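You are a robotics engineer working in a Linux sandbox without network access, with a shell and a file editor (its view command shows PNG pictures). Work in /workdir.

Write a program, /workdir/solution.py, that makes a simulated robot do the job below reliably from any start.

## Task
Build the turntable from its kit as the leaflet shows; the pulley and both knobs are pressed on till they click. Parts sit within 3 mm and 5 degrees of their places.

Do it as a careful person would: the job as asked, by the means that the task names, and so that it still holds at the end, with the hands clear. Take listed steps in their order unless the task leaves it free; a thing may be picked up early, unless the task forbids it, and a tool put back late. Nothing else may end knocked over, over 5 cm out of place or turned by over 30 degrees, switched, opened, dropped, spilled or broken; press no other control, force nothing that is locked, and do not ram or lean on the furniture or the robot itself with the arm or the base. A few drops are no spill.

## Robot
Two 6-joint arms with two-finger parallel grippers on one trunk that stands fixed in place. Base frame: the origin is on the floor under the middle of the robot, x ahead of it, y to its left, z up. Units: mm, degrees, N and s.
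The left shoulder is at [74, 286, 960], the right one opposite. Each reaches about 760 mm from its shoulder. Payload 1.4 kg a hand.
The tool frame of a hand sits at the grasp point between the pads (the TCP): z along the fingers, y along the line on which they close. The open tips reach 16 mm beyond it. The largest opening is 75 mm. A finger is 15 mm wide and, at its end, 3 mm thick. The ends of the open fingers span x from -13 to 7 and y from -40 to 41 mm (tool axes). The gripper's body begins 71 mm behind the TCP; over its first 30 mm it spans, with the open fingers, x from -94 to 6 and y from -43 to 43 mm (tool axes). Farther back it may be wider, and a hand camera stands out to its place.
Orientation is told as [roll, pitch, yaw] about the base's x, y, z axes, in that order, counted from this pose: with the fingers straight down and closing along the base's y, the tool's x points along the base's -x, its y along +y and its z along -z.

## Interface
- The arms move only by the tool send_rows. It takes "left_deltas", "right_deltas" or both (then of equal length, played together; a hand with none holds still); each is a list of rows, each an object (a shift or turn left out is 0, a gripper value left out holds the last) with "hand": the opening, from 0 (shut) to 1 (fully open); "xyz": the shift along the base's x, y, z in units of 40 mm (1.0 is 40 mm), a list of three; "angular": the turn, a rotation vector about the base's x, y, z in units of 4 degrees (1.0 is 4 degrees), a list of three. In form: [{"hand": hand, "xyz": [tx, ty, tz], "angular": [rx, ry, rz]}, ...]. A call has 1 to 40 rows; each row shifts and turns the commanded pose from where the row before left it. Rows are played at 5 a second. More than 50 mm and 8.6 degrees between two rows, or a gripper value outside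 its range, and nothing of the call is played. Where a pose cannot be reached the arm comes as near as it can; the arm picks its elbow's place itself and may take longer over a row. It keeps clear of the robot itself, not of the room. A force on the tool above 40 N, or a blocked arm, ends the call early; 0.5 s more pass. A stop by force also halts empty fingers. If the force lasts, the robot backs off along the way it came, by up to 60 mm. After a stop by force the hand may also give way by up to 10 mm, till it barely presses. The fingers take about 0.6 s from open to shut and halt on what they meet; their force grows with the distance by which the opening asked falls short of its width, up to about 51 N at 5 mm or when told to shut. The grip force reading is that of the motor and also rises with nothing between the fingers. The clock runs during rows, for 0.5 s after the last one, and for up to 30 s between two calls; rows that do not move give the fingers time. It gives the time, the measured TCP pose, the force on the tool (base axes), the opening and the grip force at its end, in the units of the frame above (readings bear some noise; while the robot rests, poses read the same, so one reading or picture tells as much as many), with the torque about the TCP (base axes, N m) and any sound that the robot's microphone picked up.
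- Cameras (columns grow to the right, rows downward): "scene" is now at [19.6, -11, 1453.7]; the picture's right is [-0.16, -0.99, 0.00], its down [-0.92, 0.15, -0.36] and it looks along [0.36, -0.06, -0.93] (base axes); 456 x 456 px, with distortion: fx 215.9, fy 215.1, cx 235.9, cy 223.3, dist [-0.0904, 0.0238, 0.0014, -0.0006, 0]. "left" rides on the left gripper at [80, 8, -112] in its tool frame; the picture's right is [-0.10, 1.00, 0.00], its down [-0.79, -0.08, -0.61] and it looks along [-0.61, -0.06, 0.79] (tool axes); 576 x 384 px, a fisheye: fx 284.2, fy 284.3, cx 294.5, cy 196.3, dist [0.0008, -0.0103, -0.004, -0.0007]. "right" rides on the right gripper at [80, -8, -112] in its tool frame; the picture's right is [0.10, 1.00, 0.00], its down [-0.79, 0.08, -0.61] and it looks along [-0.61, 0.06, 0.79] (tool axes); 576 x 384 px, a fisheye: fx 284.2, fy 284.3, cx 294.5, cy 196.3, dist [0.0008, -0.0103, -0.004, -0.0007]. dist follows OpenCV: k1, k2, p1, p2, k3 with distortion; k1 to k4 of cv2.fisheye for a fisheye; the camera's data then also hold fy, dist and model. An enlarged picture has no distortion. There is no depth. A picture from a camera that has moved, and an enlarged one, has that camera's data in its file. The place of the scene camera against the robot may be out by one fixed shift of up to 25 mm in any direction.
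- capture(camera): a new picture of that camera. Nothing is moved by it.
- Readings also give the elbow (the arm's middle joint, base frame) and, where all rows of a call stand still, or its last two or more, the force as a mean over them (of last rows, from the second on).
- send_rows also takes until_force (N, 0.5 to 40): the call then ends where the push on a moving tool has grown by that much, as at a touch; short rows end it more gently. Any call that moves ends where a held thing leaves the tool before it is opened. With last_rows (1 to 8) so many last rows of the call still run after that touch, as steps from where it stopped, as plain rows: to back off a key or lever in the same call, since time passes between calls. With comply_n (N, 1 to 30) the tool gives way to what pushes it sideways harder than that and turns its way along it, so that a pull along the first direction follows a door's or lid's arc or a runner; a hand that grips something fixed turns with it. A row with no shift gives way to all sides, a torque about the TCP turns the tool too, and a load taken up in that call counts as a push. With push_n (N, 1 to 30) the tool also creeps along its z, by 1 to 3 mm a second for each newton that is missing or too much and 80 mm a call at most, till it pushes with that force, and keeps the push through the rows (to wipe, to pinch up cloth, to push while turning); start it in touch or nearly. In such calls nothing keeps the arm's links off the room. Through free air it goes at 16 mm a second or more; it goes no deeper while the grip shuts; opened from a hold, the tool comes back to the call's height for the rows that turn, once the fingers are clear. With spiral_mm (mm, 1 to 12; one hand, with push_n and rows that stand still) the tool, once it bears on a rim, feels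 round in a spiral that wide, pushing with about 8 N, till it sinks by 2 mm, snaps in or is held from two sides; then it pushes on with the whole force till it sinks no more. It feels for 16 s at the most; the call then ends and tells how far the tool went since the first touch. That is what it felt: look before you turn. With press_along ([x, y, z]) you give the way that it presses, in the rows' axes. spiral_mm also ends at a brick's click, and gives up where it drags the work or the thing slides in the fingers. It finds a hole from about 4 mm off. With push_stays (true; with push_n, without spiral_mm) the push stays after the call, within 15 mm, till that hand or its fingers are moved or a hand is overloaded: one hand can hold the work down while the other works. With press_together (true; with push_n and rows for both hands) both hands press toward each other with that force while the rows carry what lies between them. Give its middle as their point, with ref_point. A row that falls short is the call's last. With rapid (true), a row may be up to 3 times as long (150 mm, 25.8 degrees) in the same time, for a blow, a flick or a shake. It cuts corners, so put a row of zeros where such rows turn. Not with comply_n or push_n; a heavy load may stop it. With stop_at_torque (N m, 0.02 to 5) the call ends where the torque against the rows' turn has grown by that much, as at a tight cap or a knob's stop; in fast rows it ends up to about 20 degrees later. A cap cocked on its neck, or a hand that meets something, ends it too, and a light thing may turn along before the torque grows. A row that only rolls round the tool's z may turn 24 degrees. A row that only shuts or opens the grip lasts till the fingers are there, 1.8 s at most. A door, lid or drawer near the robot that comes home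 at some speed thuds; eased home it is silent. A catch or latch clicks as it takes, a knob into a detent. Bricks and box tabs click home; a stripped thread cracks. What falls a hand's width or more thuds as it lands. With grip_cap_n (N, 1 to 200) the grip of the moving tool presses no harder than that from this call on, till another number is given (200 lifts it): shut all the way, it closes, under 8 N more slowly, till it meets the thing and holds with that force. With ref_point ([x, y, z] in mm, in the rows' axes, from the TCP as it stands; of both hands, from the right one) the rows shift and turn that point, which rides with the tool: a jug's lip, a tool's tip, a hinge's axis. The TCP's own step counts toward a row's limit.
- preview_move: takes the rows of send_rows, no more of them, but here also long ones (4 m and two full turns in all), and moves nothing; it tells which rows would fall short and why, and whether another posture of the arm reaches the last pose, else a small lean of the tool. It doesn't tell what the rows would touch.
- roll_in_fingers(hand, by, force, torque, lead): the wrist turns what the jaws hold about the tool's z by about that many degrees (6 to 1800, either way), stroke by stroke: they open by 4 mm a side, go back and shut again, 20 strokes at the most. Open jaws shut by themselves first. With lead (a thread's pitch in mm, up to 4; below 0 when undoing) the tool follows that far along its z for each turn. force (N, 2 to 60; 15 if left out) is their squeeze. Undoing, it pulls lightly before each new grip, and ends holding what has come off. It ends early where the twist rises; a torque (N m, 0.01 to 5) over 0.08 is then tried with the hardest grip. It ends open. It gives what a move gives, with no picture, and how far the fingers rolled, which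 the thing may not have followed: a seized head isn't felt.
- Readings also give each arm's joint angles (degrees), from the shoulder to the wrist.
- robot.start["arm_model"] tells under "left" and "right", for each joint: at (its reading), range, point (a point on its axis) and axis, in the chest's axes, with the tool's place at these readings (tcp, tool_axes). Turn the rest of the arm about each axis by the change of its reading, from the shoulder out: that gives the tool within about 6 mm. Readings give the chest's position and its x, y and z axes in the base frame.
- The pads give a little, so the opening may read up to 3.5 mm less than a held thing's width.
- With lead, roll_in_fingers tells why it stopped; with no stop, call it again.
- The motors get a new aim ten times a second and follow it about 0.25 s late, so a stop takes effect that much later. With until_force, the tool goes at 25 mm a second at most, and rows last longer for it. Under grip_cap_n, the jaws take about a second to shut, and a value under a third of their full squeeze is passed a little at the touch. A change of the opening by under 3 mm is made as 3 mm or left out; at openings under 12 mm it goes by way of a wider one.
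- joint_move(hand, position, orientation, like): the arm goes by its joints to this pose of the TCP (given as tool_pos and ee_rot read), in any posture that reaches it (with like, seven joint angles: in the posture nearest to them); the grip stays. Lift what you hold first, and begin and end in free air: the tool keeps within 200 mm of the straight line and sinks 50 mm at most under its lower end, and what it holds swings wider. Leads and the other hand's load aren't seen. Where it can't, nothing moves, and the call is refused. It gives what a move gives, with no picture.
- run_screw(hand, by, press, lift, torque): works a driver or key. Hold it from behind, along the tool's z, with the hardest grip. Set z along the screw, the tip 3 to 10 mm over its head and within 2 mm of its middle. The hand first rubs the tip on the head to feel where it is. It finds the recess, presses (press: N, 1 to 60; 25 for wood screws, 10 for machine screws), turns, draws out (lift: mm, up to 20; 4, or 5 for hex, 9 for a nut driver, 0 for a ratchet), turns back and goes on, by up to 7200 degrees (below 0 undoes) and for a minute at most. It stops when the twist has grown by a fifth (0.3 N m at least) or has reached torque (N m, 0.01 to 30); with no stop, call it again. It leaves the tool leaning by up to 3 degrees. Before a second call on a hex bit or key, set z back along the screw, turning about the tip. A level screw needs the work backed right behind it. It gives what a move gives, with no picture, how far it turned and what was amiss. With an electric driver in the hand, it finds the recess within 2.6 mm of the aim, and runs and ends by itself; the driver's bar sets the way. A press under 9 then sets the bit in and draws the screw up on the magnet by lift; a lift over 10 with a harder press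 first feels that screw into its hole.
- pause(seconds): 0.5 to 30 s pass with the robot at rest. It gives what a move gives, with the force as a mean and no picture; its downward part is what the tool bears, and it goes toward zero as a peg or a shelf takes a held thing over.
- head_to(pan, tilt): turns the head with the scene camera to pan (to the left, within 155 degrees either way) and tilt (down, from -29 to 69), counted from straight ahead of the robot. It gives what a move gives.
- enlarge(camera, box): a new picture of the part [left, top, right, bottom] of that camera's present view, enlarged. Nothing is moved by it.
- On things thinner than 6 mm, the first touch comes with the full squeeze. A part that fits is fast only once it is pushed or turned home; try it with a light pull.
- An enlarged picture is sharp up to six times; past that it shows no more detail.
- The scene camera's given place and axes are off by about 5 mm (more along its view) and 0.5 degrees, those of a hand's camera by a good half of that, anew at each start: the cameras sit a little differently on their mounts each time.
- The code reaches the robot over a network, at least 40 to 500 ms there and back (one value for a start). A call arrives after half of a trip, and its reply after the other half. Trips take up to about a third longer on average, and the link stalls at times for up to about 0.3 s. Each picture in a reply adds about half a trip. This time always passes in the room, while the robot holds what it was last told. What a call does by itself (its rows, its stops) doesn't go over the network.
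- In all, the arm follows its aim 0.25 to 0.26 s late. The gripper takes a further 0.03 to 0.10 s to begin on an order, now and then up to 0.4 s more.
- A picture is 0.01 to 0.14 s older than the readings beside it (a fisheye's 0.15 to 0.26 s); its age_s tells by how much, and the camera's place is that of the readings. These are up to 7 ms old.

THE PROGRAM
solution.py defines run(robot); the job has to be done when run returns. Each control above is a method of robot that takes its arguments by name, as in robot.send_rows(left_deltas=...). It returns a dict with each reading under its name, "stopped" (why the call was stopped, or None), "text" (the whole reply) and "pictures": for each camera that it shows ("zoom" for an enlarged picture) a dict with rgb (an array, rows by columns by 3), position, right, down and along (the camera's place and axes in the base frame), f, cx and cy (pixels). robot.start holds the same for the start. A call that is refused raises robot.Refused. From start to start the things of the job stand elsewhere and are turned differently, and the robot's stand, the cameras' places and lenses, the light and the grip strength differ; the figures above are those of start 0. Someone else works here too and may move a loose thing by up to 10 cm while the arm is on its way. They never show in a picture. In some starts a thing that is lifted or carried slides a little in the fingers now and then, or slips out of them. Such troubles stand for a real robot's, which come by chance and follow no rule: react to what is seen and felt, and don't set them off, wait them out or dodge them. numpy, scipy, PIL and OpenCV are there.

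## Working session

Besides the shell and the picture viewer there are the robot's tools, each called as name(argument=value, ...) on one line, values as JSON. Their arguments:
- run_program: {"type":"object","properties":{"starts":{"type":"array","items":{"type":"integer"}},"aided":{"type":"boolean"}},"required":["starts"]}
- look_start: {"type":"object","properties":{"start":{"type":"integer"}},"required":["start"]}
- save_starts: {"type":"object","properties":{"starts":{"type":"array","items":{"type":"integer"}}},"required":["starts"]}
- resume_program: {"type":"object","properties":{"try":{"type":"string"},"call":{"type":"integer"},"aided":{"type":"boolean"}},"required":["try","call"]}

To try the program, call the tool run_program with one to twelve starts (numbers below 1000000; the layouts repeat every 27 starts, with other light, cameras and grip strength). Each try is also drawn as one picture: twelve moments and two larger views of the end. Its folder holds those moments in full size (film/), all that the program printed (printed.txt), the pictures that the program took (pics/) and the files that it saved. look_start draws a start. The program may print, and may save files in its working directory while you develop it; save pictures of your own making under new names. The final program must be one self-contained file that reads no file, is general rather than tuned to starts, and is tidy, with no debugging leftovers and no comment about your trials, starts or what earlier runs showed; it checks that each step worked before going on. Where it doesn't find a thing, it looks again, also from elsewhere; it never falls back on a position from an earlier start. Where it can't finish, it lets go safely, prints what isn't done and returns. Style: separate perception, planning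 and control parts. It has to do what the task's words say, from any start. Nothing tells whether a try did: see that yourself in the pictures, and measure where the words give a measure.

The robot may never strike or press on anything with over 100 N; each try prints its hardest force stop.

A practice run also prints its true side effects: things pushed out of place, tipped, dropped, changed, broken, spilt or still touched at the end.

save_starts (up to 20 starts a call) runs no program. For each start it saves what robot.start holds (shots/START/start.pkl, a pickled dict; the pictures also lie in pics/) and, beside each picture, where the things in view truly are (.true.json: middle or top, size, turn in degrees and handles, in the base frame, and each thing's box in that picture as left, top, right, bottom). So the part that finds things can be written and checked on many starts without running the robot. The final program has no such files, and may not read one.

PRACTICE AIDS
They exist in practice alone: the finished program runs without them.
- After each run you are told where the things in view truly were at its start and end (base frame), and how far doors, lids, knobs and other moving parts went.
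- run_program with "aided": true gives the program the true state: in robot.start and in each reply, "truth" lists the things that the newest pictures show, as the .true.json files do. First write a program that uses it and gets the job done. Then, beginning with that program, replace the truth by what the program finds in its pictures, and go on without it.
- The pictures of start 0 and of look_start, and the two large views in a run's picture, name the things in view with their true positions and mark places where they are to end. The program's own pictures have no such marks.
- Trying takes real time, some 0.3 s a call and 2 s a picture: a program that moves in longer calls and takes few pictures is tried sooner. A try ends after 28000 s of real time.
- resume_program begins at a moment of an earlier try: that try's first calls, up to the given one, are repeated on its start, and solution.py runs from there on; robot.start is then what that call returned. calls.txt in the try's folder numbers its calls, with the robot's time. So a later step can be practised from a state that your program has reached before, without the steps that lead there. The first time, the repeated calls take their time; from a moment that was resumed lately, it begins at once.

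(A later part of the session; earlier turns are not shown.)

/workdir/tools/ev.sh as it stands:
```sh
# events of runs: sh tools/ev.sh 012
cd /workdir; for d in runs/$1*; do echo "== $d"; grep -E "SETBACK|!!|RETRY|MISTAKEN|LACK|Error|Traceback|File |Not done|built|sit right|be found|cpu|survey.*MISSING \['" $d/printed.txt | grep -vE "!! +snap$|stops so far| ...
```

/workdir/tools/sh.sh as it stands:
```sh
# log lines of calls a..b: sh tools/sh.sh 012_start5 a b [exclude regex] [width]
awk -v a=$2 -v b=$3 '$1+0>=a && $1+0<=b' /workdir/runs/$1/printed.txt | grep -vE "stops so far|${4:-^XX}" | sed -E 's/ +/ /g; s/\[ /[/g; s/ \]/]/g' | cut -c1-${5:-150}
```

```bash
cd /workdir && sh tools/sh.sh 017_start36 442 521 "lower|next|seat" 150 | head -70
```

```text
 442 793 grip 21.0 60.0 [2. -0.1 46.6] ax[-4.9 0.1]
 444 796 loc #565 0.67,0.67/744 [14.3 -269.2 67.8] d [-0.1 -0.3 -0.2] 0.1 F [0.1 -0.2 -1.7] gap 21.0
 445 796 held #567 0.53,0.55/443 [1.7 0. 46.7] ax[-5.1 0.4] at [16.4 -269.2 21.1] t0.6
 447 800 loc #569 0.56,0.56/1718 [-42.4 -108.8 103.7] d [0.2 0.2 0.5] 0.2 F [-2.5 -2.1 -1.] gap 21.0
 449 803 loc #571 0.57,0.57/1796 [-42.1 -108.4 99.4] d [0.3 -0.2 -0.3] 0.1 F [-2.3 -2.6 -0.8] gap 21.0
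 450 803 held #573 0.45,0.45/447 [1.7 0. 46.5] ax[-4.9 0.3] at [-39.8 -108.1 52.9] t0.1
 453 807 loc #576 0.57,0.57/1657 [-42.2 -108.3 91.4] d [0.3 -0.1 0.2] 0.0 F [0.6 -0.5 0.7] gap 21.0
 454 807 held #578 0.42,0.42/470 [1.8 -0. 46.4] ax[-4.9 0.3] at [-40.1 -108.1 45.] t0.1
 454 807 lined [-0.3 -0.4 2.5] [0. 0.1 -0.2] 2
 456 811 loc #580 0.57,0.57/1560 [-42.6 -107.4 85.2] d [-0.1 0.2 0.4] 0.1 F [1.5 0.2 7.1] gap 21.0
 457 811 held #582 0.43,0.43/468 [1.8 0. 46.2] ax[-4.8 0.3] at [-40.4 -107. 39.] t0.1
 459 814 loc #584 0.56,0.56/1550 [-42.6 -107.5 85.2] d [-0.6 0.7 0.8] 0.1 F [1.7 1.4 10.2] gap 21.0
 460 814 held #586 0.41,0.41/468 [1.8 0.1 46.2] ax[-4.8 0.3] at [-40.5 -106.9 39.] t0.3
 462 818 loc #588 0.56,0.56/1569 [-42.6 -107.7 85.2] d [-0.4 0.8 0.1] 0.1 F [1.2 0.9 11.1] gap 21.0
 463 818 held #590 0.41,0.41/468 [1.8 0. 46.3] ax[-4.8 0.3] at [-40.5 -107. 39.] t0.5
 465 822 loc #592 0.57,0.57/1585 [-42.3 -107.9 85.2] d [-0.2 0.2 0.3] 0.1 F [-1. -0.6 10.2] gap 21.0
 466 822 held #594 0.40,0.40/469 [1.8 0.1 46.2] ax[-4.8 0.2] at [-40.5 -106.9 39.] t1.0
 468 827 loc #596 0.57,0.57/1582 [-42.1 -108. 85.2] d [0.1 -0. 0.2] 0.1 F [0.6 1.1 11.3] gap 21.0
 469 827 held #598 0.43,0.43/469 [1.8 0.1 46.2] ax[-4.8 0.2] at [-40.5 -107. 39.] t1.2
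 471 832 loc #600 0.57,0.57/1574 [-42. -108.2 85.2] d [-0. 0.2 0.3] 0.1 F [1. 0.9 10.7] gap 21.0
 472 832 held #602 0.41,0.41/472 [1.8 0.1 46.1] ax[-4.7 0.2] at [-40.5 -107. 39.1] t1.2
 474 837 RETRY rest
 476 838 loc #604 0.57,0.57/1768 [-40.9 -109. 96.5] d [0.7 -1. -0.6] 0.2 F [-2.7 -2.8 -1.2] gap 21.0
 477 838 held #606 0.45,0.46/433 [1.6 0.2 46.4] ax[-4.7 0.1] at [-38.6 -108.7 50.1] t0.2
 480 842 loc #609 0.57,0.57/1605 [-42.5 -107.9 88.8] d [0. -0.3 0.1] 0.1 F [0.7 0. 0.8] gap 21.0
 481 842 held #611 0.41,0.40/429 [1.6 0.3 46.5] ax[-4.9 -0.] at [-40.3 -107.5 42.4] t0.3
 481 842 lined [-0.5 0.2 -0.1] [0.2 0.3 0.1] 2
 483 846 loc #613 0.56,0.56/1556 [-42.5 -107.9 85.2] d [-0.2 0.5 0.6] 0.1 F [-2.1 -0.8 4.5] gap 21.0
 484 846 held #615 0.41,0.42/426 [1.6 0.3 46.6] ax[-4.9 -0.] at [-40.4 -107.5 38.6] t0.4
 486 849 loc #617 0.56,0.56/1556 [-42.6 -107.9 85.1] d [0.4 -0.3 0.2] 0.2 F [1.1 0.5 10.7] gap 21.0
 487 849 held #619 0.41,0.41/425 [1.6 0.3 46.5] ax[-4.9 -0.] at [-40.4 -107.5 38.7] t0.2
 489 852 loc #621 0.57,0.57/1554 [-42.6 -107.9 85.1] d [-0.2 0.1 0.2] 0.0 F [-1.3 -1.3 7.4] gap 21.0
 490 852 held #623 0.42,0.42/425 [1.6 0.3 46.6] ax[-4.9 -0.] at [-40.3 -107.5 38.6] t0.2
 492 857 loc #625 0.57,0.57/1555 [-42.6 -107.9 85.1] d [-0.1 0.2 0.2] 0.0 F [0.9 0.5 10.] gap 21.0
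 493 857 held #627 0.42,0.42/425 [1.6 0.3 46.6] ax[-4.9 -0.] at [-40.3 -107.5 38.6] t0.2
 495 862 loc #629 0.56,0.56/1554 [-42.5 -107.9 85.1] d [-0.3 0.3 0.2] 0.1 F [1.9 0.5 11.1] gap 21.0
 496 862 held #631 0.41,0.41/423 [1.6 0.4 46.6] ax[-5. -0.1] at [-40.3 -107.4 38.5] t0.4
 498 867 loc #633 0.57,0.57/1556 [-42.3 -107.9 85.1] d [0.1 0.2 0.4] 0.1 F [-2.3 -1.2 7.3] gap 21.0
 499 867 held #635 0.45,0.45/425 [1.6 0.3 46.6] ax[-5. -0.] at [-40.3 -107.5 38.5] t0.6
 501 872 RETRY rest
 503 874 loc #637 0.58,0.58/1747 [-42.6 -109.9 95.7] d [0.7 -0.7 -1.2] 0.2 F [1.8 0.3 -0.2] gap 21.0
 504 874 held #639 0.44,0.44/425 [1.6 0.2 46.5] ax[-4.9 0.] at [-40.2 -109.8 49.3] t0.2
 507 878 loc #642 0.57,0.57/1608 [-40.1 -107.9 90.5] d [-0.3 0. 0.3] 0.0 F [-0.7 -0.9 -0.1] gap 21.0
 508 878 held #644 0.44,0.44/428 [1.6 0.3 46.5] ax[-4.9 0.] at [-37.6 -107.7 44.] t0.2
 508 878 lined [-0.2 -0.3 1.5] [-0. -0.2 -0.4] 2
 510 882 loc #646 0.57,0.57/1520 [-40.3 -107.9 80.9] d [0.2 -0.3 0.2] 0.1 F [-0.5 -0.2 -0.8] gap 21.0
 511 882 held #648 0.41,0.41/431 [1.5 0.3 46.4] ax[-4.8 -0.] at [-37.9 -107.7 34.6] t0.2
 515 889 loc #650 0.55,0.55/1369 [-40.2 -107.5 67.1] d [-0. 0.3 0.3] 0.1 F [0.2 -0.2 4.4] gap 21.0
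 516 889 held #652 0.39,0.38/353 [2.4 0.1 46.3] ax[-5.5 0.1] at [-38.7 -107.4 20.8] t0.8
 520 896 loc #654 0.57,0.57/1728 [-40.2 -107.2 112.8] d [-0.1 -0.1 -0.9] 0.2 F [0.2 0.5 -1.4] gap 38.1
 521 896 check rest True #656 0.75/282 [1. 0.9 -1.5] 0.9
 521 896 leg pillar left [10.6 -0. 38.6] ax[-20. 0.] lean 20 cost 2.1 b 0 0.2s
```

run_program(starts=[38,41,42,43,44,45,46,47])

```text
start 38: the program ran to its end; ended at 1322 s after 680 calls; force stops 0; side effects: none; picture: runs/018_start38/film.png
truly, at the start (base frame, mm): turntable plinth middle [415.0, -100.0, 797.0], turned -90.0 degrees; brass bearing middle [254.0, 8.0, 774.0], turned -135.0 degrees; steel spindle middle [453.0, -545.0, 784.0], turned -114.0 degrees; spoked platter middle [345.0, 200.0, 766.0], turned -90.0 degrees; cork mat middle [609.0, 246.0, 766.0], turned -95.0 degrees; record weight middle [274.0, -497.0, 772.0], turned 74.0 degrees; blue motor middle [267.0, -193.0, 782.0], turned 166.0 degrees; idler wheel middle [329.0, -303.0, 764.0], turned -81.0 degrees; arm pillar middle [302.0, -429.0, 796.0], turned -28.0 degrees; arm rest middle [450.0, -370.0, 793.0], turned -90.0 degrees; tone arm middle [536.0, -403.0, 771.0], turned 0.0 degrees; counterweight ring middle [566.0, -267.0, 766.0], turned 11.0 degrees; brass pulley middle [390.0, -327.0, 767.0], turned 158.0 degrees; cream knob middle [257.0, -281.0, 767.0], turned -175.0 degrees; cream knob middle [541.0, -558.0, 762.0], turned 158.0 degrees; turntable kit board middle [435.0, -100.0, 766.0], turned -90.0 degrees
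truly, at the end (base frame, mm): turntable plinth middle [415.0, -100.0, 797.0], turned -90.0 degrees; steel spindle middle [403.0, -65.0, 823.0], turned -72.0 degrees; spoked platter middle [402.0, -65.0, 822.0], turned -180.0 degrees; cork mat middle [403.0, -64.0, 836.0], turned 6.0 degrees; record weight middle [402.0, -65.0, 857.0], turned 134.0 degrees; blue motor middle [500.0, 10.0, 804.0], turned -114.0 degrees; idler wheel middle [475.0, 7.0, 822.0], turned 109.0 degrees; arm pillar middle [476.0, -208.0, 818.0], turned -18.0 degrees; arm rest middle [395.0, -207.0, 815.0], turned -90.0 degrees; tone arm middle [413.0, -213.0, 845.0], turned -90.0 degrees; counterweight ring middle [507.0, -207.0, 846.0], turned -21.0 degrees; brass pulley middle [500.0, 10.0, 823.0], turned 47.0 degrees; cream knob middle [323.0, 28.0, 809.0], turned -55.0 degrees; cream knob middle [323.0, -172.0, 809.0], turned -89.0 degrees

start 41: the program ran to its end; ended at 1225 s after 718 calls; force stops 0; side effects: none; picture: runs/018_start41/film.png
truly, at the start (base frame, mm): turntable plinth middle [533.0, 43.0, 797.0], turned 100.0 degrees; brass bearing middle [436.0, -231.0, 774.0], turned -67.0 degrees; steel spindle middle [348.0, -65.0, 793.0], turned -52.0 degrees; spoked platter middle [419.0, 424.0, 766.0], turned -153.0 degrees; cork mat middle [648.0, 345.0, 766.0], turned -163.0 degrees; record weight middle [319.0, -316.0, 772.0], turned -150.0 degrees; blue motor middle [301.0, 22.0, 782.0], turned 148.0 degrees; idler wheel middle [300.0, -146.0, 764.0], turned 99.0 degrees; arm pillar middle [659.0, -296.0, 796.0], turned -178.0 degrees; arm rest middle [500.0, -220.0, 793.0], turned -90.0 degrees; tone arm middle [586.0, -253.0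, 771.0], turned 0.0 degrees; counterweight ring middle [364.0, -255.0, 766.0], turned -10.0 degrees; brass pulley middle [331.0, -25.0, 767.0], turned -91.0 degrees; cream knob middle [459.0, -399.0, 763.0], turned -151.0 degrees; cream knob middle [660.0, -236.0, 767.0], turned -96.0 degrees; turntable kit board middle [485.0, 50.0, 766.0], turned -90.0 degrees
truly, at the end (base frame, mm): turntable plinth middle [533.0, 43.0, 797.0], turned 100.0 degrees; steel spindle middle [552.0, 11.0, 823.0], turned -20.0 degrees; spoked platter middle [552.0, 11.0, 822.0], turned -170.0 degrees; cork mat middle [552.0, 11.0, 836.0], turned 157.0 degrees; record weight middle [552.0, 11.0, 857.0], turned -170.0 degrees; blue motor middle [468.0, -79.0, 804.0], turned 119.0 degrees; idler wheel middle [492.0, -73.0, 822.0], turned 39.0 degrees; arm pillar middle [454.0, 139.0, 818.0], turned -128.0 degrees; arm rest middle [535.0, 153.0, 815.0], turned -80.0 degrees; tone arm middle [516.0, 156.0, 845.0], turned 100.0 degrees; counterweight ring middle [425.0, 135.0, 846.0], turned -125.0 degrees; brass pulley middle [468.0, -79.0, 823.0], turned -70.0 degrees; cream knob middle [645.0, -68.0, 809.0], turned -26.0 degrees; cream knob middle [612.0, 130.0, 809.0], turned -47.0 degrees

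start 42: the program ran to its end; ended at 978 s after 645 calls; force stops 0; side effects: none; picture: runs/018_start42/film.png
truly, at the start (base frame, mm): turntable plinth middle [465.0, -50.0, 797.0], turned -90.0 degrees; brass bearing middle [538.0, -431.0, 774.0], turned -179.0 degrees; steel spindle middle [524.0, -231.0, 793.0], turned 5.0 degrees; spoked platter middle [395.0, 250.0, 766.0], turned -90.0 degrees; cork mat middle [637.0, 281.0, 766.0], turned -89.0 degrees; record weight middle [370.0, -417.0, 772.0], turned -91.0 degrees; blue motor middle [425.0, -352.0, 782.0], turned -2.0 degrees; idler wheel middle [489.0, -383.0, 764.0], turned -12.0 degrees; arm pillar middle [626.0, -61.0, 796.0], turned -13.0 degrees; arm rest middle [500.0, -320.0, 793.0], turned -90.0 degrees; tone arm middle [586.0, -353.0, 771.0], turned 0.0 degrees; counterweight ring middle [306.0, -256.0, 766.0], turned 42.0 degrees; cream knob middle [309.0, -388.0, 767.0], turned 20.0 degrees; cream knob middle [344.0, -480.0, 767.0], turned -29.0 degrees; turntable kit board middle [485.0, -50.0, 766.0], turned -90.0 degrees
truly, at the end (base frame, mm): turntable plinth middle [465.0, -50.0, 797.0], turned -90.0 degrees; steel spindle middle [453.0, -16.0, 823.0], turned 35.0 degrees; spoked platter middle [454.0, -16.0, 822.0], turned -89.0 degrees; cork mat middle [453.0, -16.0, 836.0], turned -129.0 degrees; record weight middle [452.0, -16.0, 857.0], turned 59.0 degrees; blue motor middle [550.0, 60.0, 804.0], turned 8.0 degrees; idler wheel middle [525.0, 57.0, 822.0], turned 38.0 degrees; arm pillar middle [527.0, -158.0, 818.0], turned -23.0 degrees; arm rest middle [445.0, -158.0, 815.0], turned -90.0 degrees; tone arm middle [463.0, -163.0,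 845.0], turned -91.0 degrees; counterweight ring middle [558.0, -158.0, 846.0], turned -12.0 degrees; brass pulley middle [550.0, 60.0, 823.0], turned 146.0 degrees; cream knob middle [373.0, -122.0, 809.0], turned 80.0 degrees; cream knob middle [373.0, 78.0, 809.0], turned 0.0 degrees

start 43: the program ran to its end; ended at 876 s after 626 calls; force stops 0; side effects: none; picture: runs/018_start43/film.png
truly, at the start (base frame, mm): turntable plinth middle [415.0, 50.0, 797.0], turned -90.0 degrees; brass bearing middle [342.0, -149.0, 774.0], turned -36.0 degrees; steel spindle middle [283.0, -275.0, 793.0], turned 140.0 degrees; spoked platter middle [345.0, 350.0, 766.0], turned -90.0 degrees; cork mat middle [578.0, 371.0, 766.0], turned -106.0 degrees; record weight middle [440.0, -312.0, 772.0], turned 76.0 degrees; blue motor middle [253.0, -44.0, 782.0], turned 108.0 degrees; idler wheel middle [384.0, -246.0, 764.0], turned 90.0 degrees; arm pillar middle [472.0, -177.0, 796.0], turned 87.0 degrees; arm rest middle [450.0, -220.0, 793.0], turned -90.0 degrees; tone arm middle [536.0, -253.0, 771.0], turned 0.0 degrees; counterweight ring middle [586.0, -306.0, 766.0], turned 100.0 degrees; brass pulley middle [590.0, -260.0, 767.0], turned -25.0 degrees; cream knob middle [314.0, -409.0, 762.0], turned 174.0 degrees; cream knob middle [593.0, -188.0, 767.0], turned -164.0 degrees; turntable kit board middle [435.0, 50.0, 766.0], turned -90.0 degrees
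truly, at the end (base frame, mm): turntable plinth middle [415.0, 50.0, 797.0], turned -90.0 degrees; steel spindle middle [403.0, 86.0, 823.0], turned 79.0 degrees; spoked platter middle [402.0, 85.0, 822.0], turned -90.0 degrees; cork mat middle [403.0, 85.0, 836.0], turned -176.0 degrees; record weight middle [402.0, 86.0, 857.0], turned 146.0 degrees; blue motor middle [500.0, 160.0, 804.0], turned 158.0 degrees; idler wheel middle [475.0, 157.0, 822.0], turned 141.0 degrees; arm pillar middle [477.0, -58.0, 818.0], turned 116.0 degrees; arm rest middle [395.0, -57.0, 815.0], turned -90.0 degrees; tone arm middle [413.0, -64.0, 845.0], turned -89.0 degrees; counterweight ring middle [507.0, -56.0, 846.0], turned 71.0 degrees; brass pulley middle [500.0, 160.0, 823.0], turned -76.0 degrees; cream knob middle [323.0, -22.0, 809.0], turned -14.0 degrees; cream knob middle [323.0, 178.0, 809.0], turned -135.0 degrees

start 44: the program ran to its end; ended at 3467 s after 1653 calls; force stops 3, the hardest at 49 N; side effects: none; picture: runs/018_start44/film.png
truly, at the start (base frame, mm): turntable plinth middle [495.0, 82.0, 797.0], turned 84.0 degrees; brass bearing middle [497.0, -231.0, 774.0], turned -132.0 degrees; steel spindle middle [581.0, -265.0, 793.0], turned 88.0 degrees; spoked platter middle [443.0, 408.0, 766.0], turned 172.0 degrees; cork mat middle [704.0, 400.0, 766.0], turned -176.0 degrees; record weight middle [367.0, -359.0, 772.0], turned -54.0 degrees; blue motor middle [673.0, -85.0, 782.0], turned -56.0 degrees; idler wheel middle [648.0, -394.0, 763.0], turned 81.0 degrees; arm pillar middle [395.0, -266.0, 796.0], turned 54.0 degrees; arm rest middle [550.0, -220.0, 793.0], turned -90.0 degrees; tone arm middle [636.0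, -253.0, 771.0], turned 0.0 degrees; counterweight ring middle [358.0, -133.0, 766.0], turned 50.0 degrees; brass pulley middle [454.0, -162.0, 767.0], turned 103.0 degrees; cream knob middle [444.0, -354.0, 767.0], turned 37.0 degrees; cream knob middle [501.0, -285.0, 767.0], turned -30.0 degrees; turntable kit board middle [535.0, 50.0, 766.0], turned -90.0 degrees
truly, at the end (base frame, mm): turntable plinth middle [495.0, 82.0, 797.0], turned 84.0 degrees; spoked platter middle [505.0, 48.0, 822.0], turned -96.0 degrees; cork mat middle [505.0, 46.0, 836.0], turned 138.0 degrees; record weight middle [368.0, -359.0, 772.0], turned -54.0 degrees; blue motor middle [400.0, -18.0, 804.0], turned -53.0 degrees; idler wheel middle [426.0, -18.0, 822.0], turned 148.0 degrees; arm pillar middle [445.0, 196.0, 818.0], turned 69.0 degrees; arm rest middle [526.0, 188.0, 815.0], turned -95.0 degrees; tone arm middle [436.0, -212.0, 770.0], turned -97.0 degrees; counterweight ring middle [358.0, -133.0, 766.0], turned 50.0 degrees; brass pulley middle [400.0, -18.0, 823.0], turned 87.0 degrees; cream knob middle [575.0, -54.0, 809.0], turned 42.0 degrees; cream knob middle [594.0, 145.0, 809.0], turned 23.0 degrees

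start 45: the program ran to its end; ended at 950 s after 437 calls; force stops 0; side effects: none; picture: runs/018_start45/film.png
truly, at the start (base frame, mm): turntable plinth middle [465.0, -100.0, 797.0], turned -90.0 degrees; brass bearing middle [401.0, -444.0, 774.0], turned 60.0 degrees; steel spindle middle [373.0, -545.0, 784.0], turned 102.0 degrees; spoked platter middle [395.0, 200.0, 766.0], turned -90.0 degrees; cork mat middle [637.0, 192.0, 766.0], turned -43.0 degrees; record weight middle [308.0, -521.0, 772.0], turned 43.0 degrees; blue motor middle [384.0, -287.0, 782.0], turned 92.0 degrees; idler wheel middle [301.0, -276.0, 764.0], turned -25.0 degrees; arm pillar middle [719.0, -426.0, 764.0], turned -94.0 degrees; arm rest middle [500.0, -370.0, 793.0], turned -90.0 degrees; tone arm middle [586.0, -403.0, 771.0], turned 0.0 degrees; counterweight ring middle [471.0, -433.0, 766.0], turned -73.0 degrees; cream knob middle [453.0, -530.0, 767.0], turned -92.0 degrees; cream knob middle [409.0, -366.0, 767.0], turned -147.0 degrees; turntable kit board middle [485.0, -100.0, 766.0], turned -90.0 degrees
truly, at the end (base frame, mm): turntable plinth middle [465.0, -100.0, 797.0], turned -90.0 degrees; brass bearing middle [453.0, -65.0, 796.0], turned 110.0 degrees; steel spindle middle [453.0, -65.0, 823.0], turned 170.0 degrees; spoked platter middle [395.0, 200.0, 766.0], turned -90.0 degrees; cork mat middle [637.0, 192.0, 766.0], turned -43.0 degrees; record weight middle [308.0, -521.0, 772.0], turned 43.0 degrees; blue motor middle [549.0, 9.0, 804.0], turned 101.0 degrees; idler wheel middle [301.0, -276.0, 764.0], turned -25.0 degrees; arm pillar middle [719.0, -426.0, 764.0], turned -94.0 degrees; arm rest middle [500.0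, -370.0, 793.0], turned -90.0 degrees; tone arm middle [586.0, -403.0, 771.0], turned 0.0 degrees; counterweight ring middle [471.0, -433.0, 766.0], turned -73.0 degrees; cream knob middle [453.0, -530.0, 767.0], turned -92.0 degrees; cream knob middle [409.0, -366.0, 767.0], turned -147.0 degrees

start 46: the program ran to its end; ended at 1003 s after 690 calls; force stops 0; side effects: none; picture: runs/018_start46/film.png
truly, at the start (base frame, mm): turntable plinth middle [411.0, -40.0, 797.0], turned -90.0 degrees; brass bearing middle [246.0, -212.0, 774.0], turned 9.0 degrees; steel spindle middle [588.0, -383.0, 793.0], turned -50.0 degrees; spoked platter middle [340.0, 240.0, 766.0], turned 20.0 degrees; cork mat middle [572.0, 292.0, 766.0], turned -103.0 degrees; record weight middle [362.0, -399.0, 772.0], turned 119.0 degrees; blue motor middle [533.0, -527.0, 766.0], turned -9.0 degrees; idler wheel middle [589.0, -303.0, 764.0], turned 77.0 degrees; arm pillar middle [561.0, 29.0, 796.0], turned -97.0 degrees; arm rest middle [445.0, -310.0, 793.0], turned -90.0 degrees; tone arm middle [530.0, -344.0, 771.0], turned 0.0 degrees; counterweight ring middle [295.0, -419.0, 766.0], turned 155.0 degrees; brass pulley middle [584.0, -136.0, 767.0], turned 97.0 degrees; cream knob middle [323.0, -473.0, 767.0], turned 35.0 degrees; cream knob middle [578.0, -196.0, 767.0], turned 18.0 degrees; turntable kit board middle [431.0, -40.0, 766.0], turned -90.0 degrees
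truly, at the end (base frame, mm): turntable plinth middle [411.0, -40.0, 797.0], turned -90.0 degrees; steel spindle middle [398.0, -6.0, 823.0], turned 0.0 degrees; spoked platter middle [398.0, -6.0, 822.0], turned -91.0 degrees; cork mat middle [398.0, -5.0, 836.0], turned -53.0 degrees; record weight middle [399.0, -6.0, 857.0], turned 179.0 degrees; blue motor middle [496.0, 69.0, 804.0], turned 85.0 degrees; idler wheel middle [471.0, 67.0, 822.0], turned 78.0 degrees; arm pillar middle [472.0, -148.0, 818.0], turned -116.0 degrees; arm rest middle [390.0, -148.0, 815.0], turned -90.0 degrees; tone arm middle [408.0, -153.0, 845.0], turned -91.0 degrees; counterweight ring middle [502.0, -148.0, 846.0], turned 114.0 degrees; brass pulley middle [496.0, 69.0, 823.0], turned 97.0 degrees; cream knob middle [319.0, 88.0, 809.0], turned 115.0 degrees; cream knob middle [319.0, -112.0, 809.0], turned 57.0 degrees

start 47: the program ran to its end; ended at 1079 s after 733 calls; force stops 0; side effects: none; picture: runs/018_start47/film.png
truly, at the start (base frame, mm): turntable plinth middle [483.0, 136.0, 797.0], turned -97.0 degrees; brass bearing middle [437.0, -222.0, 774.0], turned 156.0 degrees; steel spindle middle [394.0, -333.0, 793.0], turned 98.0 degrees; spoked platter middle [395.0, 400.0, 766.0], turned -90.0 degrees; cork mat middle [637.0, 438.0, 766.0], turned -58.0 degrees; record weight middle [355.0, -250.0, 772.0], turned -90.0 degrees; blue motor middle [486.0, -327.0, 782.0], turned 165.0 degrees; idler wheel middle [286.0, -216.0, 761.0], turned -97.0 degrees; arm pillar middle [365.0, -108.0, 796.0], turned -170.0 degrees; arm rest middle [500.0, -170.0, 793.0], turned -90.0 degrees; tone arm middle [586.0, -203.0, 771.0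], turned 0.0 degrees; counterweight ring middle [288.0, -270.0, 763.0], turned 109.0 degrees; brass pulley middle [318.0, -360.0, 758.0], turned 175.0 degrees; cream knob middle [286.0, -105.0, 763.0], turned 129.0 degrees; cream knob middle [684.0, -195.0, 763.0], turned 176.0 degrees; turntable kit board middle [485.0, 100.0, 766.0], turned -90.0 degrees
truly, at the end (base frame, mm): turntable plinth middle [483.0, 136.0, 797.0], turned -97.0 degrees; spoked platter middle [476.0, 173.0, 822.0], turned 172.0 degrees; cork mat middle [477.0, 173.0, 836.0], turned -87.0 degrees; record weight middle [477.0, 173.0, 857.0], turned -47.0 degrees; blue motor middle [581.0, 234.0, 804.0], turned -142.0 degrees; idler wheel middle [557.0, 235.0, 822.0], turned 47.0 degrees; arm pillar middle [531.0, 21.0, 818.0], turned -137.0 degrees; arm rest middle [449.0, 31.0, 815.0], turned -97.0 degrees; tone arm middle [467.0, 24.0, 845.0], turned -98.0 degrees; counterweight ring middle [561.0, 17.0, 846.0], turned -131.0 degrees; brass pulley middle [581.0, 234.0, 823.0], turned -96.0 degrees; cream knob middle [408.0, 275.0, 809.0], turned -71.0 degrees; cream knob middle [383.0, 77.0, 809.0], turned 177.0 degrees
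```

```bash
cd /workdir && sh tools/ev.sh 018 150 25
```

```text
== runs/018_start38
14x11 survey MISSING ['bearing']
66x252 SETBACK the bearing can't be gripped where it seems to be
80x275 survey MISSING ['bearing']
The turntable is built.
680x1322 cpu 411
== runs/018_start41
539x904 RETRY pillar
The turntable is built.
718x1224 cpu 253
== runs/018_start42
506x763 SETBACK the tone arm isn't where it was seen
The turntable is built.
645x978 cpu 200
== runs/018_start43
86x159 travel LACK 6.0 plinth False 45 [ 41.5 105.6 74.5]
The turntable is built.
626x876 cpu 200
== runs/018_start44
659x1120 SETBACK the tone arm isn't where it was seen
2x 768 1303 SETBACK the tone arm isn't where it was set down
991x1688 SETBACK the tone arm doesn't go home
1021 1736 !! stopped in row 3 (right hand): the force on the tool passed its limit at 42
1130 1920 SETBACK the tone arm doesn't go home
1286 2180 SETBACK the tone arm isn't where it was set down
1387 2351 !! stopped in row 5 (right hand): the force on the tool passed its limit at 49
1391 2358 !! stopped in row 8 (right hand): the force on the tool passed its limit at 47
1404 2391 SETBACK the tone arm isn't where it was seen
1419 2408 survey MISSING ['tone arm']
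tone arm: can't be found
Not done: tone arm, weight, ring
1653 3467 cpu 903
== runs/018_start45
14x 162 223 SETBACK the pulley is no longer where it was
Not done: pulley, tone knob, volume knob, idler, platter, mat, rest, pillar, tone arm, weight, ring
437x950 cpu 724
== runs/018_start46
The turntable is built.
690x1003 cpu 259
== runs/018_start47
2x 268 426 SETBACK the knob is no longer where it was
The turntable is built.
733x1079 cpu 295
```

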